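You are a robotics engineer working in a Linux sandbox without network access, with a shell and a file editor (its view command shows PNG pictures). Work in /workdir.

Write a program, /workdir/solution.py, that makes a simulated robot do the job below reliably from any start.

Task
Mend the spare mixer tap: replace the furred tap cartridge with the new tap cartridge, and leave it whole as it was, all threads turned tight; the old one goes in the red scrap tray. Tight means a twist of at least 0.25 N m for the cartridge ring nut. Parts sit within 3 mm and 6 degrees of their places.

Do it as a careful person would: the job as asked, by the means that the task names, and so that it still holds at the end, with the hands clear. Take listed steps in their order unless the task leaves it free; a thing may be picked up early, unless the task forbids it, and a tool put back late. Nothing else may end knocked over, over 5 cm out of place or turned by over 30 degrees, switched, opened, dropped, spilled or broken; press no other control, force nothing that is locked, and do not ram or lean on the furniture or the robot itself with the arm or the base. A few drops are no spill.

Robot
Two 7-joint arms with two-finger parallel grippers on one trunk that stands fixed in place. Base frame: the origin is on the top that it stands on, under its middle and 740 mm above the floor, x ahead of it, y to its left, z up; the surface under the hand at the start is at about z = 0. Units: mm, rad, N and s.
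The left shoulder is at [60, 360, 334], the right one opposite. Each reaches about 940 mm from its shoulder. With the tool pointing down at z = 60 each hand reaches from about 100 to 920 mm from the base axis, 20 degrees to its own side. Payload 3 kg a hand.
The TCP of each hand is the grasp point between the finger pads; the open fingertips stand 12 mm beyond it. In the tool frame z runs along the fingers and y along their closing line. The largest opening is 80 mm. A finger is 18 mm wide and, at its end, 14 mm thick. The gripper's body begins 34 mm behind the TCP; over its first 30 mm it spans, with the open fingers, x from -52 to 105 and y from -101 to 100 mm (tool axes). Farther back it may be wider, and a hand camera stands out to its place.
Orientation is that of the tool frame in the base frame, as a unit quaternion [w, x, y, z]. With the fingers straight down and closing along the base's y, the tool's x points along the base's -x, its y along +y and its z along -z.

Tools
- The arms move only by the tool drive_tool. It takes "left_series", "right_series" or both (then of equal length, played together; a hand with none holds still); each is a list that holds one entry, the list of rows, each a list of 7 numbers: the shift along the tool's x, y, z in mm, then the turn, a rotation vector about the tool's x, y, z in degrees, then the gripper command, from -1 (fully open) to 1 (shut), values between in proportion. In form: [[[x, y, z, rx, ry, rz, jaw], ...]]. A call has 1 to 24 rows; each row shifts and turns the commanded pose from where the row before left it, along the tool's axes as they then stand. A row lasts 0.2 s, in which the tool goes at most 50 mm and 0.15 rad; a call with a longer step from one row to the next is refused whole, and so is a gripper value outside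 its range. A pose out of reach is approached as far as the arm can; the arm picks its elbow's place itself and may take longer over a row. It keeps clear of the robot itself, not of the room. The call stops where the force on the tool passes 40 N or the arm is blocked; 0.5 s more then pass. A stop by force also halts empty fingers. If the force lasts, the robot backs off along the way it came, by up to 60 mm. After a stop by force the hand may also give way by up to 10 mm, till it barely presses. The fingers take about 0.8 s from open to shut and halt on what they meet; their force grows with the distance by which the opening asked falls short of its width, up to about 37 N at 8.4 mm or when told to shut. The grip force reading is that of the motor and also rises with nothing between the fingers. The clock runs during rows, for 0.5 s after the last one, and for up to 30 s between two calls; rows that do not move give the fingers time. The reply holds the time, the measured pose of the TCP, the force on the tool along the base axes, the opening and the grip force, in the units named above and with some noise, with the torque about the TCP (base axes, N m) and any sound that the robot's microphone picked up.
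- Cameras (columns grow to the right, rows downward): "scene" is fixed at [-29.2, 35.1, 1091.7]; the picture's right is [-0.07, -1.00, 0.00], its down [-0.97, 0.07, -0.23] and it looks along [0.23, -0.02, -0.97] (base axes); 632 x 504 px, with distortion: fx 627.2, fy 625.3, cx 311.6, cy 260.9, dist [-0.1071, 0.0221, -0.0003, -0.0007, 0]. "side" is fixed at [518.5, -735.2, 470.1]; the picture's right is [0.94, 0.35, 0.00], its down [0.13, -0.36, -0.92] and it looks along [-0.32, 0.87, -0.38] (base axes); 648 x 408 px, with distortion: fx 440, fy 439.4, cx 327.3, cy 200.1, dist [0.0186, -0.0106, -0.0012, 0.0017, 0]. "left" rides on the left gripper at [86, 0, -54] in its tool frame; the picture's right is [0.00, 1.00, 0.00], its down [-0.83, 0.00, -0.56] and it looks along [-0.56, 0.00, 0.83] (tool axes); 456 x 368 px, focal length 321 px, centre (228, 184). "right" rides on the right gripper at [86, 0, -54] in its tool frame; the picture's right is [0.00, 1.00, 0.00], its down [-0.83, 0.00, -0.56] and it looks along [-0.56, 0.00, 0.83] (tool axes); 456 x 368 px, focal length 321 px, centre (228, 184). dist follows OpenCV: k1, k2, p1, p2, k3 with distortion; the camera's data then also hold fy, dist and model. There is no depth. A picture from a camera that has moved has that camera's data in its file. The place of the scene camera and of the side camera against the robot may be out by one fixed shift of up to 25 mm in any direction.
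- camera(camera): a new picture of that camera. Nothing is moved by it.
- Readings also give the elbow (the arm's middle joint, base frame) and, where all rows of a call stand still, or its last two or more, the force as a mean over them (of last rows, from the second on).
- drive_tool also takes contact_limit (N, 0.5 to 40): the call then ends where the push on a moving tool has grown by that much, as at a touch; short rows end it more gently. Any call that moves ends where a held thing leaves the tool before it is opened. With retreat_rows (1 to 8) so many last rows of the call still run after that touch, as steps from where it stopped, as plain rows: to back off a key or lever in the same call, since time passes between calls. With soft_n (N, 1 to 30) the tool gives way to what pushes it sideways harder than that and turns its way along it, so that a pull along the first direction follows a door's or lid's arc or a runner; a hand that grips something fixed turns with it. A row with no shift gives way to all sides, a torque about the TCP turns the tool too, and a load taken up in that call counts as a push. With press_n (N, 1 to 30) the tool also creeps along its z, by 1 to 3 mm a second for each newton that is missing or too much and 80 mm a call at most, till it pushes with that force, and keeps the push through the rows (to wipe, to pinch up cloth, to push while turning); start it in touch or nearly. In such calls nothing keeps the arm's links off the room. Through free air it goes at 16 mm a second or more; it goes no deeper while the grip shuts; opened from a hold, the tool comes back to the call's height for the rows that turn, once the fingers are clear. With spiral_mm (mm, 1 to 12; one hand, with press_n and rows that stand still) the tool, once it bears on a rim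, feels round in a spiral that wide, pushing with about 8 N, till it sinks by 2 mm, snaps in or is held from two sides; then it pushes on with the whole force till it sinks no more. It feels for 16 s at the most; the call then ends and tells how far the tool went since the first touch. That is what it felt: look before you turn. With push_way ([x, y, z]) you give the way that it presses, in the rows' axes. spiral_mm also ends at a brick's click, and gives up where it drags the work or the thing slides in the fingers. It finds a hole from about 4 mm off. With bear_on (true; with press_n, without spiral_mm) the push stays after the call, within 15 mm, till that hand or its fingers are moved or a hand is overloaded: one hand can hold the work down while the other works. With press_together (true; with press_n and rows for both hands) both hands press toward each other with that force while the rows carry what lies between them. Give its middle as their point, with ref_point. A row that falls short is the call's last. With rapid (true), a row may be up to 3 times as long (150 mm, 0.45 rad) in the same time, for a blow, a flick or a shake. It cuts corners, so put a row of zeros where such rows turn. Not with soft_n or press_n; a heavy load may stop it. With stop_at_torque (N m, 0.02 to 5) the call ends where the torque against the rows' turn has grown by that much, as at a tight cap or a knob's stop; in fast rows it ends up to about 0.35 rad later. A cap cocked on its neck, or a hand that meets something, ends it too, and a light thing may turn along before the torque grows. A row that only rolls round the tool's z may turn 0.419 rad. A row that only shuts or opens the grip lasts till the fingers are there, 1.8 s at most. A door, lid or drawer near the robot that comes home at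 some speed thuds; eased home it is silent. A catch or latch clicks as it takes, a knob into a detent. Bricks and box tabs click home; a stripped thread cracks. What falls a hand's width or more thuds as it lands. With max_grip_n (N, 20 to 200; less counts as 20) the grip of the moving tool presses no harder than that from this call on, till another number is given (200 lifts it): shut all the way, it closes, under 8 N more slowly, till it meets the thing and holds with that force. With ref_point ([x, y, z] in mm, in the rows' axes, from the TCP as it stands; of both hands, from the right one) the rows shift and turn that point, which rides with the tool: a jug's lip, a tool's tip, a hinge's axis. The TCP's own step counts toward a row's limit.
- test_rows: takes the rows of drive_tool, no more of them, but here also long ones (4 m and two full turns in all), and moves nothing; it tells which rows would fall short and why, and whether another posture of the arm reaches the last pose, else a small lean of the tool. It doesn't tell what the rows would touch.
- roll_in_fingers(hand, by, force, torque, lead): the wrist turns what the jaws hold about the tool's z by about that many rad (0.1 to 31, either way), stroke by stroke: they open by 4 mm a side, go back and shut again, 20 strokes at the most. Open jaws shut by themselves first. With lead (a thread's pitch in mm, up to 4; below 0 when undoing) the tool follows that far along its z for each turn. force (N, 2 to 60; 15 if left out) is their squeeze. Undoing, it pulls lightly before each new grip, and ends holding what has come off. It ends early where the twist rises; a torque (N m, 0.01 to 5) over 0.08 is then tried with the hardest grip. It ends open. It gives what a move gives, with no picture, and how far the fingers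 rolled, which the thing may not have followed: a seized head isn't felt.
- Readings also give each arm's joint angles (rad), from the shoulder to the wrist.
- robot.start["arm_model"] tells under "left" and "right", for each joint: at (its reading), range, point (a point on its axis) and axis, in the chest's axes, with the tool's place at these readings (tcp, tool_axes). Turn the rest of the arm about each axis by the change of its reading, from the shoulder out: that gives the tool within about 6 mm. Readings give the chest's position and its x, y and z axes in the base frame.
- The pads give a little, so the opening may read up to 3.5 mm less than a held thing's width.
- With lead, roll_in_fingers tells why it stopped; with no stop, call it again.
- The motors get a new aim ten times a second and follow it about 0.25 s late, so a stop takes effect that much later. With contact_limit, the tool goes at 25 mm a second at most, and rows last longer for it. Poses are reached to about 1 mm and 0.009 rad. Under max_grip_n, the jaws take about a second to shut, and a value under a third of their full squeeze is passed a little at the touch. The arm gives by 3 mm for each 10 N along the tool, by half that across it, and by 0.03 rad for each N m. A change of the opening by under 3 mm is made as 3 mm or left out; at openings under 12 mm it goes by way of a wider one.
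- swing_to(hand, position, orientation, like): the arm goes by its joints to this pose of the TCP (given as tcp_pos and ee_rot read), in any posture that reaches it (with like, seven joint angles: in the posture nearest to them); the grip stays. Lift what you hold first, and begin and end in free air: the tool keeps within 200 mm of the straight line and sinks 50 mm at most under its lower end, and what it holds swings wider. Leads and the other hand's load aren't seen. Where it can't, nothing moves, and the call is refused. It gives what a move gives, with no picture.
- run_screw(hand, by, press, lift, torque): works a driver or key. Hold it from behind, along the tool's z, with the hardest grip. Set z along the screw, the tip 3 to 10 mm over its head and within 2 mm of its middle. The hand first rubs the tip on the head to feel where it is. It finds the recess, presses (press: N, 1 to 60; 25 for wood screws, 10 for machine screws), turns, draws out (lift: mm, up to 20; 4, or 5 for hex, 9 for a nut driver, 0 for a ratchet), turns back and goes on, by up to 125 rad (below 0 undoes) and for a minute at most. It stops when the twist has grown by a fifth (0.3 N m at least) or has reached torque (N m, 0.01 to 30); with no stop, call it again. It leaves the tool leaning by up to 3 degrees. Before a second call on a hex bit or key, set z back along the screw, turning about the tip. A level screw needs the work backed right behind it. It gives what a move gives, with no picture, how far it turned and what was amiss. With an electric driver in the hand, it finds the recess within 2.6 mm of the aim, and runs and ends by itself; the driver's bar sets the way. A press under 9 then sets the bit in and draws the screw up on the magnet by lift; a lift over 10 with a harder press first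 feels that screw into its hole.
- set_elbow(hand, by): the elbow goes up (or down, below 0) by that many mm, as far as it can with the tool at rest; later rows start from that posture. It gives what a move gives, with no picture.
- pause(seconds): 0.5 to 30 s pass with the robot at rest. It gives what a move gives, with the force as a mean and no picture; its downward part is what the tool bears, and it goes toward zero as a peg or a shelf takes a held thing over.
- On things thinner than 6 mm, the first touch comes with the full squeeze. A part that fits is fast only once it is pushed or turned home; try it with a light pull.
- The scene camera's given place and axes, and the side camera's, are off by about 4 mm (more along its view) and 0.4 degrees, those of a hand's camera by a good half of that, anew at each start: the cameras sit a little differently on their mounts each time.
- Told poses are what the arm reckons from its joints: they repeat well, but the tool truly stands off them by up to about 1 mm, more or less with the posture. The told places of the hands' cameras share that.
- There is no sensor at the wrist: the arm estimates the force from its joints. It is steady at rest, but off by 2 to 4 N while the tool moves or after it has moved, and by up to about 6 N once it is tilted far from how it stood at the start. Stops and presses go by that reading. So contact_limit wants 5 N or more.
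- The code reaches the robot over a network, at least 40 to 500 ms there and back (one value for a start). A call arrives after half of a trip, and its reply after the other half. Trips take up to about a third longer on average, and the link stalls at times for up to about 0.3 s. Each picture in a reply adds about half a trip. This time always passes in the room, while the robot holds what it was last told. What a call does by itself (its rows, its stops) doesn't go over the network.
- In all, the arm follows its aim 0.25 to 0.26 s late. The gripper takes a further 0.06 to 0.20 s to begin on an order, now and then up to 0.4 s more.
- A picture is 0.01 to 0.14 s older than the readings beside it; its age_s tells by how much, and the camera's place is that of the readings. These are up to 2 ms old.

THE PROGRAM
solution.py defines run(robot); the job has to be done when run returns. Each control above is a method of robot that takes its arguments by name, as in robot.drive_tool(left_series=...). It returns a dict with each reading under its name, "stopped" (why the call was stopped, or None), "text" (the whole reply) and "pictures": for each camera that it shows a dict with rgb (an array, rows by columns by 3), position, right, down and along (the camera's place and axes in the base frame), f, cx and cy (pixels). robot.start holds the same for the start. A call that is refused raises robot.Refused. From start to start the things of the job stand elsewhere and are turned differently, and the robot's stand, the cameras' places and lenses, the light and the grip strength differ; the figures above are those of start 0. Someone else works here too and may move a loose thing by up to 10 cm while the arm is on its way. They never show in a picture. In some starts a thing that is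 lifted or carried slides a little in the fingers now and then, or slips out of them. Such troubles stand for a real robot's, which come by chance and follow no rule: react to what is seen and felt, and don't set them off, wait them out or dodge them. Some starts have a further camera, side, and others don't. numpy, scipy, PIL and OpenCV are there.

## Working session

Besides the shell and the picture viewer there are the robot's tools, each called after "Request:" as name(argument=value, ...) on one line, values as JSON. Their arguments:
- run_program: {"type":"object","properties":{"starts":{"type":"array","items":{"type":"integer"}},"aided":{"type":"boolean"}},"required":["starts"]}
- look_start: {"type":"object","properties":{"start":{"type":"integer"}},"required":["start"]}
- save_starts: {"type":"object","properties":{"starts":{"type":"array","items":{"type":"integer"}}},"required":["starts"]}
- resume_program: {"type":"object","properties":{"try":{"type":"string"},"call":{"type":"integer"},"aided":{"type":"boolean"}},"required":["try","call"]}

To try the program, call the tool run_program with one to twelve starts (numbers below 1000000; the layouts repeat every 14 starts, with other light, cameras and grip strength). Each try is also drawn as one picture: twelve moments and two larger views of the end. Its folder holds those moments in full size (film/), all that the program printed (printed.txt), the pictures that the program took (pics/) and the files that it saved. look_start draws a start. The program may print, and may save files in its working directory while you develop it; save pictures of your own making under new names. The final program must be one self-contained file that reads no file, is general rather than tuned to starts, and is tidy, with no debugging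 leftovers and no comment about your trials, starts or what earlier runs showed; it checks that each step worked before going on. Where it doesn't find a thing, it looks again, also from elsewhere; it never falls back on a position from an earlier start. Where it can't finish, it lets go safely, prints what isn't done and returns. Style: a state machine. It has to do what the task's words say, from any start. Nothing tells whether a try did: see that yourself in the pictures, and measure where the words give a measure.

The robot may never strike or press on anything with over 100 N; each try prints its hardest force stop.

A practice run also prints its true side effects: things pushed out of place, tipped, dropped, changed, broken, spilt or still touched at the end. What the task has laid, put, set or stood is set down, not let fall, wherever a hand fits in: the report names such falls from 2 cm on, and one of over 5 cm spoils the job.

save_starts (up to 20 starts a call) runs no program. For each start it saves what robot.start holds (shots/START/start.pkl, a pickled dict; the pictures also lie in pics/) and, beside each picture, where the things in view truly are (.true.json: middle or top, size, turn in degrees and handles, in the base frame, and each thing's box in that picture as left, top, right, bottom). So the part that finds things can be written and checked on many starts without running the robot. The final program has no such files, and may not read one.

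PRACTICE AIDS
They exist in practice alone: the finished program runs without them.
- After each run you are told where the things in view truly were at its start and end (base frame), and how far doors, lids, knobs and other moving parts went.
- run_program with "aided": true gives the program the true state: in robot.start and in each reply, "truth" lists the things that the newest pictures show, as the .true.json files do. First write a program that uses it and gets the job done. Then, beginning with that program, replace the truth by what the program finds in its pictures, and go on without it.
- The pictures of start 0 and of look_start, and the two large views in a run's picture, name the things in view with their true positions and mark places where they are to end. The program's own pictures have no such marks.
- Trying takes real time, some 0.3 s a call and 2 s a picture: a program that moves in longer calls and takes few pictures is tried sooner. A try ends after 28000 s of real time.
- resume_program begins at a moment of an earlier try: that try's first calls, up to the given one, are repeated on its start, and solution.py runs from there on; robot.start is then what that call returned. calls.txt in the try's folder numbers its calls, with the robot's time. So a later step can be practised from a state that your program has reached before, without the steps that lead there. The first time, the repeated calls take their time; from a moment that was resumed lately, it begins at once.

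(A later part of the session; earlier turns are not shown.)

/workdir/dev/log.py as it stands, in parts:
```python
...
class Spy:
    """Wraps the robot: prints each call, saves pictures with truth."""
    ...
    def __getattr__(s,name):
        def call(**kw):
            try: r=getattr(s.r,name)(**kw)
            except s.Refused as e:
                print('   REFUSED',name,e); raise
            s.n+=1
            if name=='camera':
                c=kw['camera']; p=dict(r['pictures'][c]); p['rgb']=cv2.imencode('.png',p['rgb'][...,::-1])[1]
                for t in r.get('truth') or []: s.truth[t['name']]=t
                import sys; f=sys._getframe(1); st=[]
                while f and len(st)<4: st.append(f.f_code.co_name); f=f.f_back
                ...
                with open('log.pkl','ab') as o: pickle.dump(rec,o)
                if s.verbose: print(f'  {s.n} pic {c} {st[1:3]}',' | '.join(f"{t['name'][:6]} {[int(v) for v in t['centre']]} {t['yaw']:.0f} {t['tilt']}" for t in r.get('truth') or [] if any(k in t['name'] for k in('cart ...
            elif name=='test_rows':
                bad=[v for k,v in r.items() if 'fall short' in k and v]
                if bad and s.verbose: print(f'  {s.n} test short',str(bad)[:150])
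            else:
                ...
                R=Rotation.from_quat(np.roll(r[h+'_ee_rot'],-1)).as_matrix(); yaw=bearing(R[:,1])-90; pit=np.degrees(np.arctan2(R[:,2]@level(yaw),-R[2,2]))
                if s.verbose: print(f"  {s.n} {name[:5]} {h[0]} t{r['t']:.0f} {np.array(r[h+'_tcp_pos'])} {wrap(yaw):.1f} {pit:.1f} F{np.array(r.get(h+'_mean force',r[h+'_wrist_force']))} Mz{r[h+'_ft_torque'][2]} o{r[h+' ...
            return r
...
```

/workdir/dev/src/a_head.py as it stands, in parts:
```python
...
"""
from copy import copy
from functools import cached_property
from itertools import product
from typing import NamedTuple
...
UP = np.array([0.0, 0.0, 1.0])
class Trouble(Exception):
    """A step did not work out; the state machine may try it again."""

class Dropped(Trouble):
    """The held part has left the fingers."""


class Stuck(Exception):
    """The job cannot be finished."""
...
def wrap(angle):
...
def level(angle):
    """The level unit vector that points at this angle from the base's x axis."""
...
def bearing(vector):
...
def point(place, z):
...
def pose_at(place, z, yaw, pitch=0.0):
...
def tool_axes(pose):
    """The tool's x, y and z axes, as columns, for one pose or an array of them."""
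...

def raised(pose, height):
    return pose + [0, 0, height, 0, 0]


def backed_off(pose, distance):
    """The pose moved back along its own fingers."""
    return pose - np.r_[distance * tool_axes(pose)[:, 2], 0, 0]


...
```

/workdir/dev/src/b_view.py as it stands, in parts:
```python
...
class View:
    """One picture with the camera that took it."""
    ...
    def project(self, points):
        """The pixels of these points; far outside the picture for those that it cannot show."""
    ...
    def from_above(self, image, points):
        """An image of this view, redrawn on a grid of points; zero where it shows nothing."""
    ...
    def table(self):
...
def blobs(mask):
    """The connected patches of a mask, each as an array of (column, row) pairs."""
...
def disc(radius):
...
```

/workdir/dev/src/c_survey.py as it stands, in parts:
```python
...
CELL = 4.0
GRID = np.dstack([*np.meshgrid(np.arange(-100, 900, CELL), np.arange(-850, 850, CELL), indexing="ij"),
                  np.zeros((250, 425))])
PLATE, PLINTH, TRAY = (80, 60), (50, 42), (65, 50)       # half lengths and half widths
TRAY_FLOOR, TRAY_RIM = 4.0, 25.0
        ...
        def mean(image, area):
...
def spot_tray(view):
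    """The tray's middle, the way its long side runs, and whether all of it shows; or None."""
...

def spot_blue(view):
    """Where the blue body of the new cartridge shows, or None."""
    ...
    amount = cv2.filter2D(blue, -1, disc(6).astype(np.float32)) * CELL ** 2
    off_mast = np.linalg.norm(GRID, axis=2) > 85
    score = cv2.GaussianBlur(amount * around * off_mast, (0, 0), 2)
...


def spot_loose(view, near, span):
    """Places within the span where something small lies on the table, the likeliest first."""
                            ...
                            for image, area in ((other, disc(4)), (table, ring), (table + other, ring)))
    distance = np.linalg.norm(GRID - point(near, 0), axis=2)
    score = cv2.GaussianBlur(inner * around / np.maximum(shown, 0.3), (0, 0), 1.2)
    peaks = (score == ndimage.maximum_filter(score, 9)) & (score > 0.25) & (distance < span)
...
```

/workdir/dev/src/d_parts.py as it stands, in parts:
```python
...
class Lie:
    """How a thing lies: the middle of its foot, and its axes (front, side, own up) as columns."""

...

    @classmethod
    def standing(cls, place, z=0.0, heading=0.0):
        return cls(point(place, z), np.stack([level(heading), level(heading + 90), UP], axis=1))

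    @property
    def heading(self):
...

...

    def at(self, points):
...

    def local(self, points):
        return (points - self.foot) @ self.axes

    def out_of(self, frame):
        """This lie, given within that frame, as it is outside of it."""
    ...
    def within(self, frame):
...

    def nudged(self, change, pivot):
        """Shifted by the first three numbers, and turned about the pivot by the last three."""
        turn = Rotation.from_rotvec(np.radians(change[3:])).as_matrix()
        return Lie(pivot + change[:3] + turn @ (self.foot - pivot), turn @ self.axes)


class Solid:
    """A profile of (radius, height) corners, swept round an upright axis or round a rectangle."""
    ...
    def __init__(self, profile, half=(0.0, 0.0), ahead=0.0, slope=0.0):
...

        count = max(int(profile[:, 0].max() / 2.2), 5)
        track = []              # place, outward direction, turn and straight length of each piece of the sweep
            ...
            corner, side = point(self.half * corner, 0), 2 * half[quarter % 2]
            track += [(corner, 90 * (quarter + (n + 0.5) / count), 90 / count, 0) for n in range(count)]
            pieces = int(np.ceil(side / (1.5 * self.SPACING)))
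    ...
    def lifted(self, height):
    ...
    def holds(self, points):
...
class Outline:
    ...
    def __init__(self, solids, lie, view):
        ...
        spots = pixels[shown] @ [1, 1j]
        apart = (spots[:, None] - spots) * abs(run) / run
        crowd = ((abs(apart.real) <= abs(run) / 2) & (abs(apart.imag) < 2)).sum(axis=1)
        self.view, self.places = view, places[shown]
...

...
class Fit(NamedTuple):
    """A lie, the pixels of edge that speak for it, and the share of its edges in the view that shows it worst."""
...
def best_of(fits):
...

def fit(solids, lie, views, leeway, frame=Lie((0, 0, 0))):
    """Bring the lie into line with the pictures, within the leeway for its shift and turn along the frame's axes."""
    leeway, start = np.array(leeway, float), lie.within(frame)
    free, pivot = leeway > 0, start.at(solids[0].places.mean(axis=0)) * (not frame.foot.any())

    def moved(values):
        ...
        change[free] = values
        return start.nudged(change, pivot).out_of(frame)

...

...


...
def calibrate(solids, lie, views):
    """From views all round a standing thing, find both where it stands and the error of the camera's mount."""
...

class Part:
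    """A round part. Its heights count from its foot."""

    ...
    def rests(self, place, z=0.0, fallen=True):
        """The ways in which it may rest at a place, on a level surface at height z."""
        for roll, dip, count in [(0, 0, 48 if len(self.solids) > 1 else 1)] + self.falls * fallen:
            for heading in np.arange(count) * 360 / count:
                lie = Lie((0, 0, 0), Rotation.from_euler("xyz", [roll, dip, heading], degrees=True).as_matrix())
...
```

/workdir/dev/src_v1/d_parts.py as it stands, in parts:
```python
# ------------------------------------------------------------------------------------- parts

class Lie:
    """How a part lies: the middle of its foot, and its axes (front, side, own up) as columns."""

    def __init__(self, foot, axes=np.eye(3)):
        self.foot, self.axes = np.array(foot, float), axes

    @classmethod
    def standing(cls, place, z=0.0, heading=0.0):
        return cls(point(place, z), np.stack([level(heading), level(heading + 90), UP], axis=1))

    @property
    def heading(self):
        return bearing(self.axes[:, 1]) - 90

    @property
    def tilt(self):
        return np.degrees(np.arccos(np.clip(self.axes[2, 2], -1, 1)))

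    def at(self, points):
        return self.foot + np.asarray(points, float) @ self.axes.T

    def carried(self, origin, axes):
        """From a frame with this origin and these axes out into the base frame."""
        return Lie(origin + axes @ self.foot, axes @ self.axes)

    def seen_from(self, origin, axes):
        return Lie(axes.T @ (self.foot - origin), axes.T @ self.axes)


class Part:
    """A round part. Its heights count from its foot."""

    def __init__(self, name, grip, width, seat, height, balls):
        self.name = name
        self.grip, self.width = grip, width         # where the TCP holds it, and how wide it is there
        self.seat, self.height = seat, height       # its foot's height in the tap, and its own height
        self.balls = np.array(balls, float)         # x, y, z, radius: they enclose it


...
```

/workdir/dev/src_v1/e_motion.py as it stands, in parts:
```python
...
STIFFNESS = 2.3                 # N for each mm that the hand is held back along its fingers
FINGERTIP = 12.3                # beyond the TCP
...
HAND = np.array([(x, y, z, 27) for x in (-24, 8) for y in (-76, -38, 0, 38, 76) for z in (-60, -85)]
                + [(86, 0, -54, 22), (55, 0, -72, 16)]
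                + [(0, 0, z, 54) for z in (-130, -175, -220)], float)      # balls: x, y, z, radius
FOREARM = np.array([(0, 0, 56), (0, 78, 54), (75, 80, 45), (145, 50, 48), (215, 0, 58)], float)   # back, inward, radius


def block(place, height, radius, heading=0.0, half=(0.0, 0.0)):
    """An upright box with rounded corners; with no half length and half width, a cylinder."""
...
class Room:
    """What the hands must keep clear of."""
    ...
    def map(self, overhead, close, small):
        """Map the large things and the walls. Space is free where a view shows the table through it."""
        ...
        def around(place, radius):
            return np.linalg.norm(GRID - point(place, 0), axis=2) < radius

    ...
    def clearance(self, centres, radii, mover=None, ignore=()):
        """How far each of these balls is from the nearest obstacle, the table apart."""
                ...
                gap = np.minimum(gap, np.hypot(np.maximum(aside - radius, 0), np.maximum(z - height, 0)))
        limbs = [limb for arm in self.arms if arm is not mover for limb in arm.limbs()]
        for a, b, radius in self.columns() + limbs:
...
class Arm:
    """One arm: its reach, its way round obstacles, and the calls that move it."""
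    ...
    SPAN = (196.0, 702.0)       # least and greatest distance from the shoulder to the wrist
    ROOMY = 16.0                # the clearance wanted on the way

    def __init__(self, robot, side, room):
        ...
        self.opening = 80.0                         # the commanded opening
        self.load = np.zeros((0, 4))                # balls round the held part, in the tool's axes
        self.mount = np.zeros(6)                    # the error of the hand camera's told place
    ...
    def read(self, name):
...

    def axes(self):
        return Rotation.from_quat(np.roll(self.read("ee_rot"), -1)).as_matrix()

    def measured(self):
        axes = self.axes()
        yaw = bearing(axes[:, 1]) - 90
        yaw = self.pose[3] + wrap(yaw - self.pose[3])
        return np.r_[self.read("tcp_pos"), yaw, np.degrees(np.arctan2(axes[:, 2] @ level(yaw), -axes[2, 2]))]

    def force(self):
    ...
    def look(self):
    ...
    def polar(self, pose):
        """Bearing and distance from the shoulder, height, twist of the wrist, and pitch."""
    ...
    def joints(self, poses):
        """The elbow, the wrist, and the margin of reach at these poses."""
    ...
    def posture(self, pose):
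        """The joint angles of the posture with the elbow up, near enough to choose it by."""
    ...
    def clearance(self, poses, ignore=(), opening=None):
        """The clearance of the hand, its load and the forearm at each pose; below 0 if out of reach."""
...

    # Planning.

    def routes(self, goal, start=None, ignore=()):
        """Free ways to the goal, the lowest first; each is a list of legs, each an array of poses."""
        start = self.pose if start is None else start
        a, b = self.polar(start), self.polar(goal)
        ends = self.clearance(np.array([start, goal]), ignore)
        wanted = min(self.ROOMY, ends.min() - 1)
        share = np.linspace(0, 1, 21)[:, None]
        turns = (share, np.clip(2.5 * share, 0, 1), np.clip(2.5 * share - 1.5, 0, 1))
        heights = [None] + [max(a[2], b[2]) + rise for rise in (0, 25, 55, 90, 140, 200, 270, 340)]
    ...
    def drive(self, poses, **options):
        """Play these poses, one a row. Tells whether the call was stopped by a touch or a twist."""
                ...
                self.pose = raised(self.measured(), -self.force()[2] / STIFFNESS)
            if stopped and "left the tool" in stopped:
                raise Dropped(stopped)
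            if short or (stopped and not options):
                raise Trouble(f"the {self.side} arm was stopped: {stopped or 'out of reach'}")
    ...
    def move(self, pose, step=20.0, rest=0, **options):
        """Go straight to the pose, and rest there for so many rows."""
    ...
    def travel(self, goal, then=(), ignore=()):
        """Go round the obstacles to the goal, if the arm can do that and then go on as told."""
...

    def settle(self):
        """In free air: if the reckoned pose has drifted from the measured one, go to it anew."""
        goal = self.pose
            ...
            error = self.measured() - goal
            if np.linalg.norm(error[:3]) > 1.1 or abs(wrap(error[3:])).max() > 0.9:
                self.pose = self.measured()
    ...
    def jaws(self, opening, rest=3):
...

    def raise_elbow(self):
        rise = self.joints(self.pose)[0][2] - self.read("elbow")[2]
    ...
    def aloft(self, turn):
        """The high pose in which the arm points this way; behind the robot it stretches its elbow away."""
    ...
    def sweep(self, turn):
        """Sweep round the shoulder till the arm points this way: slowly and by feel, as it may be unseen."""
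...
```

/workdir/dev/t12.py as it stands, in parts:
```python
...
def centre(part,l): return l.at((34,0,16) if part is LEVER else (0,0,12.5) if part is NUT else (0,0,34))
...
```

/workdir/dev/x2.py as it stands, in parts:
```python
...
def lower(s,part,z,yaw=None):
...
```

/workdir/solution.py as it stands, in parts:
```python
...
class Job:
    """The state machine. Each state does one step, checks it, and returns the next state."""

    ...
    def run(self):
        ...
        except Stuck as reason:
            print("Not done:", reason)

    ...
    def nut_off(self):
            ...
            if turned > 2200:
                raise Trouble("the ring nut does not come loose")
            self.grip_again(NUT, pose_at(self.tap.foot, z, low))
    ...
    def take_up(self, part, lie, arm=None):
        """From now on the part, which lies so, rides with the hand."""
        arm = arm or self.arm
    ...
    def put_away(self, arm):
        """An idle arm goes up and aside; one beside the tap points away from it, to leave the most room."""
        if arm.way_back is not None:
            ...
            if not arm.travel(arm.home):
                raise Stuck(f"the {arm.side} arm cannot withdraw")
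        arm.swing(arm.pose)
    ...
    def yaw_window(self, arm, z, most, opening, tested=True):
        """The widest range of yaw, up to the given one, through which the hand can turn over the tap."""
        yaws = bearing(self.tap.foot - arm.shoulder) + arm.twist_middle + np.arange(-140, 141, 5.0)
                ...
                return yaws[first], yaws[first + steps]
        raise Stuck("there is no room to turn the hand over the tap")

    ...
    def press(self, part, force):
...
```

```bash
cd /workdir/dev; python3 - <<'E'
import re
def sub(path,pairs):
    s=open(path).read()
    for a,b in pairs:
        assert a in s,(path,a)
        s=s.replace(a,b)
    open(path,'w').write(s)
sub('src/a_head.py',[("from functools import","from enum import Enum, auto\nfrom functools import"),
('''def raised(pose, height):''','''def pose_of(place, axes):
    """The pose of a tool with these axes, leaving out any slant of its closing line."""
    yaw = bearing(axes[:, 1]) - 90
    return np.r_[place, yaw, np.degrees(np.arctan2(axes[:, 2] @ level(yaw), -axes[2, 2]))]


def apart(a, b):
    """The level distance between places."""
    return np.linalg.norm(a[..., :2] - b[..., :2], axis=-1)


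def raised(pose, height):''')])
sub('src/d_parts.py',[('''    def nudged(self, change, pivot):
        """Shifted by the first three numbers, and turned about the pivot by the last three."""
        turn = Rotation.from_rotvec(np.radians(change[3:])).as_matrix()
        return Lie(pivot + change[:3] + turn @ (self.foot - pivot), turn @ self.axes)
''','''    def nudged(self, change):
        """Turned about the origin by the last three numbers, and shifted by the first three."""
        return self.out_of(Lie(change[:3], Rotation.from_rotvec(change[3:], degrees=True).as_matrix()))
'''),
("def fit(solids, lie, views, leeway, frame=Lie((0, 0, 0))):","def fit(solids, lie, views, leeway, frame=None):"),
('''    leeway, start = np.array(leeway, float), lie.within(frame)
    free, pivot = leeway > 0, start.at(solids[0].places.mean(axis=0)) * (not frame.foot.any())
''','''    frame, leeway = frame or Lie(lie.at(solids[0].places.mean(axis=0))), np.array(leeway, float)
    start, free = lie.within(frame), leeway > 0
'''),("start.nudged(change, pivot)","start.nudged(change)"),
("apart = (spots[:, None]","gaps = (spots[:, None]"),("(abs(apart.real) <= abs(run) / 2) & (abs(apart.imag) < 2)","(abs(gaps.real) <= abs(run) / 2) & (abs(gaps.imag) < 2)"),
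("    def local(self, points):",'''    @classmethod
    def of_tool(cls, pose):
        return cls(pose[:3], tool_axes(pose))

    def local(self, points):''')])
s=open('src/d_parts.py').read()
s=s[:s.index('class Part:')]+'''# ------------------------------------------------------------------------------------- parts

class Part:
    """A round part. Its heights count from its foot."""

    def __init__(self, name, solids, seat, grips, balls, falls):
        self.name, self.solids = name, solids
        self.seat = seat                            # the height of its foot when it is home in the tap
        self.grips = grips                          # heights at which the TCP may hold it, with its width there
        self.grip, self.width = grips[0]
        self.balls = np.array(balls, float)         # x, y, z, radius: they enclose it
        self.falls = falls                          # how else it may rest: roll, dip, headings worth trying
        self.middle = self.balls[0, :3]
        self.skin = np.vstack([solid.places for solid in solids])

    def lowest(self, lie):
        return lie.at(self.skin)[:, 2].min()

    def rests(self, place, z):
        """The ways in which it may rest at a place, on a level surface at height z."""
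        for roll, dip, count in [(0, 0, 48 if len(self.solids) > 1 else 1)] + self.falls:
            for heading in np.arange(count) * 360 / count:
                lie = Lie((0, 0, 0), Rotation.from_euler("xyz", [roll, dip, heading], degrees=True).as_matrix())
                yield Lie(point(place - lie.at(self.middle), z - self.lowest(lie)), lie.axes)


TAP = [Solid([(0, 18), (26.8, 18), (23.2, 22), (23.2, 78.2), (20.5, 78.2), (20.5, 94.5), (19, 94.5), (19, 61), (0, 61)]),
       Solid([(0, 0), (1, 0), (1, 6.5), (0, 6.5)], half=(77.9, 57.7)),
       Solid([(0, 6.5), (11.9, 6.5), (11.9, 13), (10.7, 16.1), (8.1, 17.9), (0, 18)], half=(37.4, 33))]
CARTRIDGE = [(17.4, 34.3), (16.6, 35.1), (12, 35.1), (12, 47.8), (10.8, 49), (4.7, 49), (4.7, 66), (3.6, 67.5), (0, 68)]
LEVER = Part("lever",
             [Solid([(0, 0), (20.7, 0), (20.3, 23), (19.4, 24.2), (12, 26.8), (0, 27.5)]),
              Solid([(0, 22.5), (9.2, 22.5), (10.7, 24), (10.7, 25.3), (9.2, 26.8), (0, 26.8)],
                    half=(28.4, 0), ahead=49.1, slope=0.12)],
             seat=113.5, grips=[(14.3, 42.0), (4.0, 42.0)], falls=[(180, -3, 48), (90, 7, 48), (-90, 7, 48)],
             balls=[(0, 0, 14, 24), (38, 0, 24, 13), (58, 0, 26, 13), (78, 0, 28, 13)])
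NUT = Part("ring nut",
           [Solid([(21.5, 13.5), (21.5, 0), (24.7, 0), (24.9, 11), (23.6, 16), (20.5, 20.5), (17, 24), (12.5, 24.5),
                   (12.5, 13.5), (21.5, 13.5), (21.5, 13)])],
           seat=84.0, grips=[(13.3, 50.0), (8.0, 50.0)], falls=[(180, 0, 1), (90, 0, 24)], balls=[(0, 0, 12, 27)])
OLD = Part("old cartridge", [Solid([(0, 0), (16.5, 0), (17.4, 1.1)] + CARTRIDGE)],
           seat=61.0, grips=[(50.3, 24.0), (52.8, 24.0), (20.0, 35.0)], falls=[(90, 0, 36)],
           balls=[(0, 0, 18, 23), (0, 0, 54, 20)])
NEW = Part("new cartridge", [Solid([(0, 0), (16.5, 0), (17.3, 1.1), (17.3, 8.7), (17.4, 8.7)] + CARTRIDGE)],
           seat=OLD.seat, grips=OLD.grips, falls=OLD.falls, balls=OLD.balls)
MOUTH, STEM_TOP = 95.0, 129.0
THREAD_PITCH, THREAD_TURN = 1.5, 1080.0


def assembly(parts):
    """The tap with these parts in their places."""
    return TAP + [solid.lifted(part.seat) for part in parts for solid in part.solids]


'''
open('src/d_parts.py','w').write(s)
s=open('src/c_survey.py').read()
s=s.replace('''def spot_blue(view):''','''def spot_tray_floor(view, near):
    """A place that surely lies well inside the tray, even if only a piece of the tray shows; or None."""
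    distance = apart(GRID, near)
    patches = blobs((view.from_above(view.red, GRID + 0.7 * TRAY_RIM * UP) > 0.5) & (distance < 200))
    if not patches:
        return None
    hull = cv2.convexHull(np.vstack([cells for cells in patches if len(cells) > max(map(len, patches)) / 5]))
    depth = CELL * ndimage.distance_transform_edt(cv2.fillConvexPoly(np.zeros(distance.shape, np.uint8), hull, 1))
    best = np.unravel_index((np.minimum(depth, 48) - distance / 8).argmax(), depth.shape)
    return GRID[best] if depth[best] > 36 else None


def spot_blue(view):''').replace("    distance = np.linalg.norm(GRID - point(near, 0), axis=2)\n    score","    distance = apart(GRID, near)\n    score").replace("np.linalg.norm(GRID, axis=2) > 85","apart(GRID, np.zeros(2)) > 85")
open('src/c_survey.py','w').write(s)
sub('src/e_motion.py',[("+ [(86, 0, -54, 22), (55, 0, -72, 16)]","+ [(86, 0, -54, 22), (55, 0, -72, 16), (-52, 0, -34, 0), (105, 0, -34, 0)]"),
("return np.linalg.norm(GRID - point(place, 0), axis=2) < radius","return apart(GRID, place) < radius"),
("    ROOMY = 16.0                # the clearance wanted on the way\n","    ROOMY, TIGHT = 16.0, 3.0    # the clearance wanted on the way, and the least at a grasp\n"),
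('''    def axes(self):
        return Rotation.from_quat(np.roll(self.read("ee_rot"), -1)).as_matrix()

    def measured(self):
        axes = self.axes()
        yaw = bearing(axes[:, 1]) - 90
        yaw = self.pose[3] + wrap(yaw - self.pose[3])
        return np.r_[self.read("tcp_pos"), yaw, np.degrees(np.arctan2(axes[:, 2] @ level(yaw), -axes[2, 2]))]
''','''    def tool(self):
        return Lie(self.read("tcp_pos"), Rotation.from_quat(np.roll(self.read("ee_rot"), -1)).as_matrix())

    def measured(self):
        pose = pose_of(self.read("tcp_pos"), self.tool().axes)
        pose[3] = self.pose[3] + wrap(pose[3] - self.pose[3])
        return pose
'''),
('''    # Planning.
''','''    # Planning.

    def cost(self, poses, back, ignore=(), opening=None):
        """What speaks against each pose, come to from so far back: little room, a folded arm, a twisted wrist."""
        way = np.stack([backed_off(poses, distance) for distance in np.linspace(0, back, 3 if back else 1)])
        room = self.clearance(way, ignore, opening).min(axis=0)
        span = np.linalg.norm(self.joints(poses)[1] - self.shoulder, axis=-1)
        strain = np.maximum(abs(span - 455) - 225, 0) + abs(self.polar(poses)[..., 3]) / 20
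        return np.where(room > self.TIGHT, strain - np.minimum(room, 40) / 2 - np.minimum(room, 15) + 35, np.inf)
'''),
('''            if stopped and "left the tool" in stopped:
                raise Dropped(stopped)
            if short or (stopped and not options):''','''            if len(self.load) and self.read("opening") < 5:
                raise Trouble("the fingers are empty")
            if short or (stopped and (not options or "left the tool" in stopped)):'''),
('''    def settle(self):
        """In free air: if the reckoned pose has drifted from the measured one, go to it anew."""''','''    def reach(self, poses, costs, back, ignore=()):
        """Go and wait so far behind the best of these poses that the arm can go on to; return that pose."""
        for index in np.argsort(costs)[:20]:
            if np.isfinite(costs[index]) and self.travel(backed_off(poses[index], back), [poses[index]], ignore):
                self.raise_elbow()
                self.settle()
                return poses[index]
        return None

    def settle(self, tolerance=1.1):
        """In free air: if the reckoned pose has drifted from the measured one, go to it anew."""'''),
("np.linalg.norm(error[:3]) > 1.1 or","np.linalg.norm(error[:3]) > tolerance or"),
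('''    def raise_elbow(self):''','''    def press(self, force, depth):
        """Push straight down with up to this force, but no more than so deep. Tells whether something snapped in."""
        floor, snapped = self.measured()[2] - depth, False
        for _ in range(10):
            missing = force - self.force()[2]
            if missing < 2 or snapped or self.measured()[2] < floor:
                break
            self.move(raised(self.pose, -min(0.7 * missing + 1, 9) / STIFFNESS), step=2, rest=3)
            snapped = "snap" in self.reply["text"]
        self.move(raised(self.pose, max(self.force()[2] - 2, 0) / STIFFNESS), step=4, rest=1)
        return snapped

    def raise_elbow(self):''')])
sub('src/a_head.py',[("    return pose - np.r_[distance * tool_axes(pose)[:, 2], 0, 0]","    return pose - distance * tool_axes(pose)[..., 2] @ np.eye(3, 5)"),
('''class Dropped(Trouble):
    """The held part has left the fingers."""


''','')])
E
cat > src/f_job.py <<'E'
# --------------------------------------------------------------------------------------- job

HOVER = 65.0            # a grasp is looked at from this far back
HAND_HEIGHT = 105.0     # the least height of an empty hand on its way
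CARRY_HEIGHT = 40.0     # how high a part is lifted off the table
TIGHT_TWIST = 0.5       # N m, twice what the ring nut needs
SEEN = 0.22             # the share of its edges from which on a thing counts as seen
FLAT = (5, 5, 0, 0, 0, 5)       # leeways for a fit: on a level surface, and any way at all
FREE = (5, 5, 5, 9, 9, 9)


class State(Enum):
    SURVEY = auto()         # map the table from above
    MEASURE_TAP = auto()    # find the tap exactly with the hand's camera
    DECIDE = auto()         # choose the next step from where the parts are
    FETCH = auto()          # take a part up from the table, or pull it off the tap
    UNSCREW = auto()        # undo the ring nut and lift it off
    PARK = auto()           # stand the held part on the table
    SCRAP = auto()          # set the old cartridge down in the tray
    MOUNT = auto()          # put the held part on the tap
    TIGHTEN = auto()        # screw the ring nut tight
    SEARCH = auto()         # look for a part that is not where it was
    RECOVER = auto()        # get clear after a step has gone wrong
    INSPECT = auto()        # look the finished job over and withdraw
    GIVE_UP = auto()        # let go safely and say what is not done
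    DONE = auto()


class Job:
    """The state machine. Each state does one step, checks it, and returns the next state."""

    STEPS, TROUBLES = 160, 14       # it gives up after so many of either

    def __init__(self, robot):
        self.robot, self.room = robot, Room()
        self.arms = [Arm(robot, side, self.room) for side in ("left", "right")]
        self.worker = self.arm = None       # the arm that works on the tap, and the one that is in use
        self.tap = self.tray = None
        self.overheads, self.close_views = [], []
        self.scene_shift = np.zeros(3)      # the error of the scene camera's told place
        self.measured = False
        self.lies = {}                      # the parts that are not in the hand, as last seen
        self.lost = {}                      # the parts to be searched for, with the places where they last were
        self.part = None                    # the part that the present step is about
        self.hold = None                    # how it lies in the tool's axes, while it is held
        self.screwed = THREAD_TURN          # how far the ring nut is turned on
        self.scrapped, self.fitted = False, []

    def run(self):
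        state, troubles = State.SURVEY, 0
        for step in count():
            if state is State.DONE:
                return
            try:
                if state is not State.GIVE_UP and (step > self.STEPS or troubles > self.TROUBLES):
                    raise Stuck("too much has gone wrong")
                state = getattr(self, state.name.lower())()
            except (Trouble, self.robot.Refused) as trouble:
                print(f"{state.name.lower()}: {trouble}")
                state, troubles = State.RECOVER, troubles + 1
            except Stuck as reason:
                print(f"Giving up: {reason}.")
                state = State.GIVE_UP

    # The states.

    def survey(self):
        pictures = self.robot.start["pictures"]
        self.overheads = [View(pictures["scene"])]
        self.close_views = [View(pictures[arm.side]) for arm in self.arms]
        self.spot_layout()
        for arm in self.arms[::-1]:
            self.put_away(arm)
        self.overheads.insert(0, self.overhead())
        self.spot_layout()
        arm = self.bring_out(self.arms[0]) if self.tap is None or self.tray is None else self.arms[0]
        self.arm, rest = arm, arm.pose
        for twist in (0, 1.6 * arm.twist_middle):
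            if arm.travel(rest + [0, 0, 0, twist, 0]):
                self.close_views.append(arm.look())
        self.spot_layout()
        if self.tap is None or self.tray is None:
            raise Stuck("the tap or the scrap tray is nowhere to be seen")
        self.worker = self.arms[0]
        return State.MEASURE_TAP

    def measure_tap(self):
        arm, rough, whole = self.bring_out(self.worker), self.tap.foot, assembly([LEVER, NUT, OLD])
        poses = self.poses_over(rough, 235.0)
        costs, views = arm.cost(poses, 0), []
        while not views:
            pose = arm.reach(poses, costs, 0)
            if pose is None:
                raise Stuck("the tap cannot be made out from close by")
            costs[abs(wrap(poses[:, 3] - pose[3])) < 25] = np.inf
            view = arm.look()
            found = search(whole, [Lie.standing(rough, 0, turn) for turn in range(0, 360, 6)], view, 36, FLAT)
            found = fit(whole, found.lie, [view], (5, 5, 3, 0, 0, 5))
            views = [view] * int(found.share > 0.3)
        self.place_tap(found.lie)
        for z, side in ((225, 0), (225, 1), (175, 1), (175, 0.5), (175, 0)):
            low, high = self.yaw_window(z, 140, 80.0)
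            if arm.travel(pose_at(self.tap.foot, z, low + side * (high - low))):
                arm.raise_elbow()
                views.append(arm.look())
        tap, arm.mount = calibrate(whole, self.tap, views)
        self.place_tap(tap)

        self.scene_shift = tap.foot - rough
        for view in self.overheads:
            view.origin = view.told_origin + self.scene_shift
        self.overheads.append(self.overhead())
        self.close_views += views
        self.measured = True
        self.spot_layout()
        if NEW not in self.lies:
            self.lost[NEW] = tap.foot
        return State.DECIDE

    def decide(self):
        due = next((part for part in (NEW, NUT, LEVER) if part not in self.fitted), None)
        in_the_way = [part for part in (LEVER, NUT, OLD, NEW) if part not in self.fitted and self.on_tap(part)]
        if self.hold:
            if self.part is OLD:
                return State.SCRAP
            return State.MOUNT if self.part is due and self.scrapped and not in_the_way else State.PARK
        if self.lost:
            self.part = next(iter(self.lost))
            return State.SEARCH
        if due is NUT and in_the_way == [NUT] and self.on_thread():
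            return State.TIGHTEN
        self.part = in_the_way[0] if in_the_way else due if self.scrapped else OLD
        if self.part is None:
            return State.INSPECT
        return State.UNSCREW if self.part is NUT and self.on_thread() else State.FETCH

    def fetch(self):
        part, lie = self.part, self.lies[self.part]
        from_tap, ignore = self.on_tap(part), self.around(part)
        poses, widths, costs = self.grasps(part, lie)
        opening = min(widths[costs.argmin()] + (26 if from_tap else 34), 80)
        back = max(HOVER, HAND_HEIGHT - lie.at(part.middle)[2])
        for arm in self.arms:
            total = costs + arm.cost(poses, back, ignore, opening)
            if np.isfinite(total).any():
                self.bring_out(arm).jaws(opening)
                pose = arm.reach(poses, total, back)
                if pose is not None:
                    break
        else:
            raise Stuck(f"neither hand can get at the {part.name}")
        width, grasp = widths[(poses == pose).all(axis=1)][0], Lie.of_tool(pose).within(lie)

        for distance in (28, 0):
            if not self.see_again(part):
                arm.move(backed_off(pose, back))
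                return self.lose(part, lie.at(part.middle))
            tool = grasp.out_of(self.lies[part])
            if apart(tool.foot, pose) > 9 and distance:
                return State.DECIDE
            self.approach(backed_off(pose_of(tool.foot, tool.axes), distance))
        self.close_on(width)
        self.take_up(self.lies[part])
        self.lift(from_tap)
        return State.DECIDE

    def unscrew(self):
        low, high = self.yaw_window(NUT.seat + NUT.grip, 120, NUT.width + 16)
        arm = self.grip_nut(low)
        while True:
            self.screwed -= high - low
            self.stroke(high)
            if self.screwed < 240:
                z = arm.measured()[2]
                arm.move(raised(arm.pose, 4.5), rest=3)
                if arm.measured()[2] > z + 3 and arm.force()[2] > -5:
                    break
            if self.screwed < -THREAD_TURN:
                raise Stuck("the ring nut does not come loose")
            self.grip_nut(low, again=True)
        self.screwed = 0.0
        self.take_up(Lie.standing(self.tap.foot, arm.measured()[2] - NUT.grip))
        self.lift(True)
        return State.DECIDE

    def park(self):
        arm, part = self.arm, self.part
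        poses, costs = self.free_spots()
        pose = arm.reach(raised(poses, CARRY_HEIGHT), costs, 0, onward=-CARRY_HEIGHT)
        if pose is None:
            raise Stuck(f"there is no room for the {part.name}")
        lie = self.set_down(0.0)
        if lie.tilt > 8:
            return self.lose(part, lie.at(part.middle))
        self.note(part, Lie.standing(lie.foot, 0, lie.heading))
        return State.DECIDE

    def scrap(self):
        arm, height = self.arm, TRAY_RIM + 18
        for _ in range(4):
            poses, costs = self.tray_poses()
            if arm.reach(raised(poses, height - TRAY_FLOOR), costs, 0, onward=TRAY_FLOOR - height) is None:
                if arm.side in self.tried_tray:
                    raise Stuck("the scrap tray is out of reach")
                self.tried_tray.add(arm.side)
                return State.PARK
            floor = spot_tray_floor(arm.look(), self.tray.foot)
            if floor is not None and apart(floor, self.held().at(OLD.middle)) < 25:
                break
            self.find_tray(floor)
        else:
            raise Trouble("the scrap tray is not under the hand")
        arm.move(arm.pose + np.r_[(floor - self.held().at(OLD.middle))[:2] / 2, 0, 0, 0])
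        lie = self.set_down(TRAY_FLOOR)
        self.note(OLD, lie)
        self.scrapped = self.shows_in_tray(arm.look())
        return State.DECIDE if self.scrapped else self.lose(OLD, lie.foot)

    def mount(self):
        arm, part = self.arm, self.part
        entry = MOUTH if part is NEW else STEM_TOP
        home = part.seat + (THREAD_PITCH * THREAD_TURN / 360 if part is NUT else 0)
        if arm is not self.worker or abs(self.upright_pitch()) > (27 if part is NEW else 12):
            return State.PARK
        if part is LEVER:
            yaws = [self.tap.heading + arm.measured()[3] - self.held().heading]
        elif part is NUT:
            yaws = self.yaw_window(NUT.seat + NUT.grip, 120, NUT.width + 16)[1] - np.arange(0, 30, 5.0)
        else:
            yaws = np.arange(0, 360, 15.0)
        poses = np.array([self.pose_for(self.tap.foot, home, yaw) for yaw in yaws])
        costs = arm.cost(poses, 0, self.around(part)) + np.arange(len(yaws)) * (part is NUT) * 5
        pose = arm.reach(raised(poses, entry + 20 - home), costs, 0, onward=home - entry - 20)
        if pose is None:
            return State.PARK

        for ahead, aside in ((0, 0), (0, 0), (1.6, 0), (-1.6, 0), (0, 1.6), (0, -1.6)):
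            view = arm.look()
            self.see_held(view)
            aim = self.see_tap(view).foot + ahead * level(pose[3]) + aside * level(pose[3] + 90)
            arm.move(self.pose_for(aim, entry + 5, pose[3]), rest=2)
            arm.settle(0.5)
            arm.move(self.pose_for(aim, home - 1, pose[3]), step=3, rest=2, contact_limit=9)
            if self.held().foot[2] < home + 3.5:
                break
            arm.move(raised(arm.pose, entry + 20 - self.held().foot[2]), step=8, rest=1)
        else:
            print(f"The {part.name} does not go on; taking it anew.")
            return State.PARK

        snapped = arm.press({NEW: 26, NUT: 7, LEVER: 33}[part], 5)
        self.note(part, Lie.standing(self.tap.foot, home, self.tap.heading))
        self.release()
        if part is LEVER and not snapped:
            self.press_lever()
        if not self.check_seat(part, home):
            return self.lose(part, self.tap.foot)
        if part is not NUT:
            self.fitted.append(part)
        return State.DECIDE

    def tighten(self):
        low, high = self.yaw_window(NUT.seat + NUT.grip, 120, NUT.width + 16)
        arm = self.grip_nut(high)
        while self.screwed < THREAD_TURN - 90:
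            turn = min(high - low, THREAD_TURN - 70 - self.screwed)
            self.screwed += turn
            if self.stroke(high - turn, stop_at_torque=0.6):
                self.screwed = THREAD_TURN
            self.grip_nut(high, again=True)
        for _ in range(8):
            tight = arm.roll(by=6.0, force=60, torque=TIGHT_TWIST, lead=THREAD_PITCH)
            if tight:
                break
        self.screwed = THREAD_TURN
        self.note(NUT, Lie.standing(self.tap.foot, NUT.seat))
        self.release()
        arm.untwist()
        if not tight or not self.check_seat(NUT, NUT.seat):
            raise Trouble("the ring nut is not tight on its seat")
        self.fitted.append(NUT)
        return State.DECIDE

    def search(self):
        part = self.part
        self.room.things["unseen"] = [block(self.tap.foot, 170, 45)]
        for place in self.places_to_search(self.lost[part]):
            view = self.look_at(place, 265)
            for guess in self.guesses(part, view, place) if view else ():
                lie = self.confirm(part, guess, view)
                if lie:
                    del self.lost[part], self.room.things["unseen"]
                    self.note(part, lie)
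                    return State.DECIDE
        raise Stuck(f"the {part.name} is nowhere to be found")

    def recover(self):
        arm = self.arm
        if arm is None or not self.measured:
            raise Stuck("the tap could not be measured")
        opening = arm.jaws(arm.opening, rest=2, check=False)
        if self.hold and opening < 5:
            self.lose(self.part, self.held().at(self.part.middle))
        if not self.hold:
            arm.jaws(np.clip(opening + 16, 40, 80))
        arm.move(raised(arm.pose, 25 if self.hold else 60), step=8, rest=1)
        if self.hold:
            self.see_held(arm.look())
        return State.DECIDE

    def inspect(self):
        for arm in self.arms:
            self.put_away(arm)
        if not self.shows_in_tray(self.overhead()):
            view = self.look_at(self.tray.foot, 265)
            if view and not self.shows_in_tray(view):
                self.scrapped = False
                return self.lose(OLD, self.tray.foot)
            self.put_away(self.arm)
        print("The tap has its new cartridge, and the old one is in the scrap tray.")
        return State.DONE

    def give_up(self):
        undone = [f"the {part.name} is not fitted" for part in (NEW, NUT, LEVER) if part not in self.fitted]
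        print("Not done:", "; ".join(["the old cartridge is not in the tray"] * (not self.scrapped) + undone))
        for step in (self.park, self.lower_and_let_go, lambda: self.put_away(self.arm)):
            with suppress(Trouble, Stuck, self.robot.Refused):
                if self.arm and (self.hold or step != self.park):
                    step()
        return State.DONE

    # What is where.

    def note(self, part, lie):
        self.lies[part] = lie
        self.room.things[part.name] = [block(centre, centre[2] + 0.7 * radius, radius) for centre, radius in
                                       zip(lie.at(part.balls[:, :3]), part.balls[:, 3])]

    def forget(self, part):
        self.lies.pop(part, None)
        self.room.things.pop(part.name, None)

    def lose(self, part, place):
        print(f"Looking for the {part.name}.")
        self.forget(part)
        self.lost[part], self.hold, self.arm.load = place, None, NO_LOAD
        return State.DECIDE

    def take_up(self, lie):
        """From now on the part, which lies so, rides with the hand."""
        self.forget(self.part)
        self.hold = lie.within(self.arm.tool())
        self.arm.load = np.c_[self.hold.at(self.part.balls[:, :3]), self.part.balls[:, 3]]

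    def held(self):
        return self.hold.out_of(self.arm.tool())

    def on_tap(self, part):
        middle = self.lies[part].at(part.middle) if part in self.lies else None
        return middle is not None and apart(middle, self.tap.foot) < 35 and middle[2] > 65

    def on_thread(self):
        return self.on_tap(NUT) and self.lies[NUT].foot[2] < NUT.seat + 7.5

    def around(self, part):
        """The things that the hand may come close to when it handles this part."""
        if part in self.lies and not self.on_tap(part):
            return [part.name]
        return ["tap", part.name] + [other.name for other in self.lies if self.on_tap(other)]

    def place_tap(self, lie):
        tap = self.tap = Lie.standing(lie.foot, 0, lie.heading)
        self.room.things["tap"] = [block(tap.foot, MOUTH, 26), block(tap.foot, 7, 0, tap.heading, PLATE),
                                   block(tap.foot, 18, 0, tap.heading, PLINTH),
                                   block(tap.at((55, 0, 0)), 75, 15, tap.heading, (50, 0))]
        for part in (LEVER, NUT, OLD):
            self.note(part, Lie.standing(tap.foot, part.seat, tap.heading))

    def place_tray(self, place, heading):
        self.tray = Lie.standing(place, 0, heading)
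        self.room.things["tray"] = [block(place, TRAY_RIM, 12, heading, np.array(TRAY) - 10)]

    # Seeing.

    def overhead(self):
        view = View(self.robot.camera(camera="scene")["pictures"]["scene"])
        view.origin = view.told_origin + self.scene_shift
        return view

    def spot_layout(self):
        """Take from the pictures so far where the things roughly are, and map the room round them."""
        def first(spot):
            return next((found for found in map(spot, self.overheads + self.close_views) if found is not None), None)

        tap, tray, blue = None if self.measured else first(spot_tap), first(spot_tray), first(spot_blue)
        if tap is not None:
            self.tap = Lie.standing(tap)
            self.room.things["tap"] = [block(tap, 150, 125)]
            self.arms.sort(key=lambda arm: abs(apart(tap, arm.shoulder) - 500))
        if tray is not None:
            self.place_tray(*tray[:2])
        if blue is not None:
            self.note(NEW, Lie.standing(blue))
        small = [(thing.foot, half[0] + 10) for thing, half in ((self.tap, PLATE), (self.tray, TRAY)) if thing]
        self.room.map(self.overheads, self.close_views, small)

    def see_tap(self, view):
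        """Where this picture shows the tap; seen from the pose of the work, it shares that pose's errors."""
        seated = [part for part in self.lies if self.on_tap(part)]
        found = fit(assembly(seated), self.tap, [view], (0.7, 0.7, 0.7, 0, 0, 0))
        return found.lie if found.share > SEEN else self.tap

    def see_again(self, part):
        """Check from close by that the part is where it was, and bring its lie up to date."""
        lie, view = self.lies[part], self.arm.look()
        found = search(part.solids, [lie], view, 14 if not self.on_tap(part) else 2, FLAT)
        if found.share > SEEN:
            self.note(part, found.lie)
        return found.share > SEEN or self.screwed > 0 and self.on_tap(part) or part is OLD and self.on_tap(part)

    def see_held(self, view):
        """Measure how the part lies in the fingers now: it may have slid down or swung."""
        tool, leeway = self.arm.tool(), (0.7, 2, 4, 0, 3, 0)
        guesses = [self.hold.nudged(np.array([*tool.axes[2] * -slide, 0, swing, 0]))
                   for slide, swing in ((0, 0), (3.5, 0), (7, 0), (0, 7), (0, -7))]
        fits = [fit(self.part.solids, guess.out_of(tool), [view], leeway, tool) for guess in guesses]
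        found = max(fits, key=lambda found: found.gain * (1.12 if found is fits[0] else 1))
        if found.share > 0.15:
            self.take_up(found.lie)

    def check_seat(self, part, z):
        """Tell whether a picture shows the part on the tap's axis at this height."""
        view = self.arm.look()
        tap = self.see_tap(view)
        found = best_of(fit(part.solids, Lie.standing(tap.foot, tap.foot[2] + z + rise, tap.heading), [view],
                            (0.3, 0.3, 3, 0, 0, 4)) for rise in (0, 4.5))
        error = found.lie.within(tap)
        return abs(error.foot[2] - z) < 2.5 and (part is not LEVER or abs(wrap(error.heading)) < 5)

    def shows_in_tray(self, view):
        """Tell whether this picture shows something of the old cartridge's size amid the tray's red."""
        points = GRID + 0.7 * TRAY_RIM * UP
        red = (view.from_above(view.red, points) > 0.5) & (apart(GRID, self.tray.foot) < 190)
        if not red.any():
            return False
        inside = cv2.fillConvexPoly(np.zeros(red.shape, np.uint8), cv2.convexHull(max(blobs(red), key=len)), 1)
        other = cv2.erode(inside, disc(2)) & (view.from_above(~view.red & ~view.table, points) > 0.5)
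        return cv2.morphologyEx(other, cv2.MORPH_OPEN, disc(2)).any()

    def find_tray(self, floor):
        """The tray is not where it was: go by the piece of it that shows, or look for it from above."""
        if floor is None:
            self.put_away(self.arm)
            found = spot_tray(self.overhead())
            self.bring_out(self.arm)
            if found is None:
                raise Trouble("the scrap tray is not to be seen")
        self.place_tray(*((floor, self.tray.heading) if floor is not None else found[:2]))

    def look_at(self, place, distance, unlike=None):
        """A hand's picture of a place from this far, if possible from another side than a given view; or None."""
        target = point(place, 110 if apart(place, self.tap.foot) < 30 else 15)
        poses = np.array([pose_at(target, target[2], yaw, pitch)
                          for yaw in np.arange(0, 360, 15.0) for pitch in (0, -15, -30, 15)])
        poses[:, :3] -= tool_axes(poses) @ (CAMERA + distance * CAMERA_AIM)
        poses[:, 2] = np.maximum(poses[:, 2], HAND_HEIGHT)
        costs = abs(poses[:, 4] + 5) / 3
        if unlike:
            costs += np.maximum(75 - abs(wrap(poses[:, 3] - bearing(target - unlike.origin))), 0) / 2
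        for arm in self.arms:
            total = costs + arm.cost(poses, 0, opening=80.0)
            if np.isfinite(total).any():
                self.bring_out(arm).jaws(80.0, rest=1)
                if arm.reach(poses, total, 0) is not None:
                    return arm.look()
        return None

    def places_to_search(self, last):
        """Where a part was last, then what shows from above, then all over the table."""
        yield last
        for arm in self.arms:
            self.put_away(arm)
        yield from [spot for spot in spot_loose(self.overhead(), last, 900) if not self.explained(spot)][:5]
        places = GRID[40::40, 12::40].reshape(-1, 3)
        places = places[self.room.clearance(places, 0.0, self.arm, self.room.things) > 0]
        yield from places[np.argsort(apart(places, last))][:14]

    def explained(self, spot):
        return self.room.clearance(spot[None] + 20 * UP, 0.0, self.arm, ["unseen", "tray"])[0] < 4

    def surface(self, place):
        """The height of what a thing at this place rests on."""
        for thing, half, z in ((self.tap, PLINTH, 18.0), (self.tap, PLATE, 6.5), (self.tray, TRAY, TRAY_FLOOR)):
            if (abs(thing.local(point(place, 0))[:2]) < half).all():
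                return z
        return 0.0

    def guesses(self, part, view, place):
        """Fits of the part to what this picture shows round the place, the best first."""
        spots = [spot for spot in spot_loose(view, place, 180)
                 if not self.explained(spot) and view.project(spot)[1] < 0.8 * len(view.rgb)]
        fits = [search(part.solids, part.rests(spot, self.surface(spot)), view, 20, FLAT) for spot in spots[:5]]
        if apart(place, self.tap.foot) < 150:
            lies = [Lie.standing(self.tap.foot, part.seat + rise, heading) for rise in (0, 5, 10)
                    for heading in range(0, 360, 8 if part is LEVER else 360)]
            fits.append(search(part.solids, lies, view, 2, (2, 2, 4, 5, 5, 5)))
        return sorted((found for found in fits if found.share > 0.17), key=lambda found: -found.share)[:3]

    def confirm(self, part, guess, first):
        """Look at a guess closely from another side. Returns the part's lie, if both pictures show it."""
        place = guess.lie.at(part.middle)
        second = self.look_at(place, 175, first)
        if second is None:
            return None
        lies = [guess.lie]
        if place[2] < 65:
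            lies.append(search(part.solids, part.rests(place, self.surface(place)), second, 12, FLAT).lie)
        found = best_of(fit(part.solids, lie, [first, second], FLAT) for lie in lies)
        free = best_of(fit(part.solids, lie, [first, second], FREE) for lie in lies)
        if free.gain > 1.25 * found.gain and self.arm is self.worker:
            found = free
        pixels = second.project(found.lie.at(part.middle)).astype(int)
        blue = second.blue[max(pixels[1] - 25, 0):pixels[1] + 25, max(pixels[0] - 25, 0):pixels[0] + 25].mean() > 0.15
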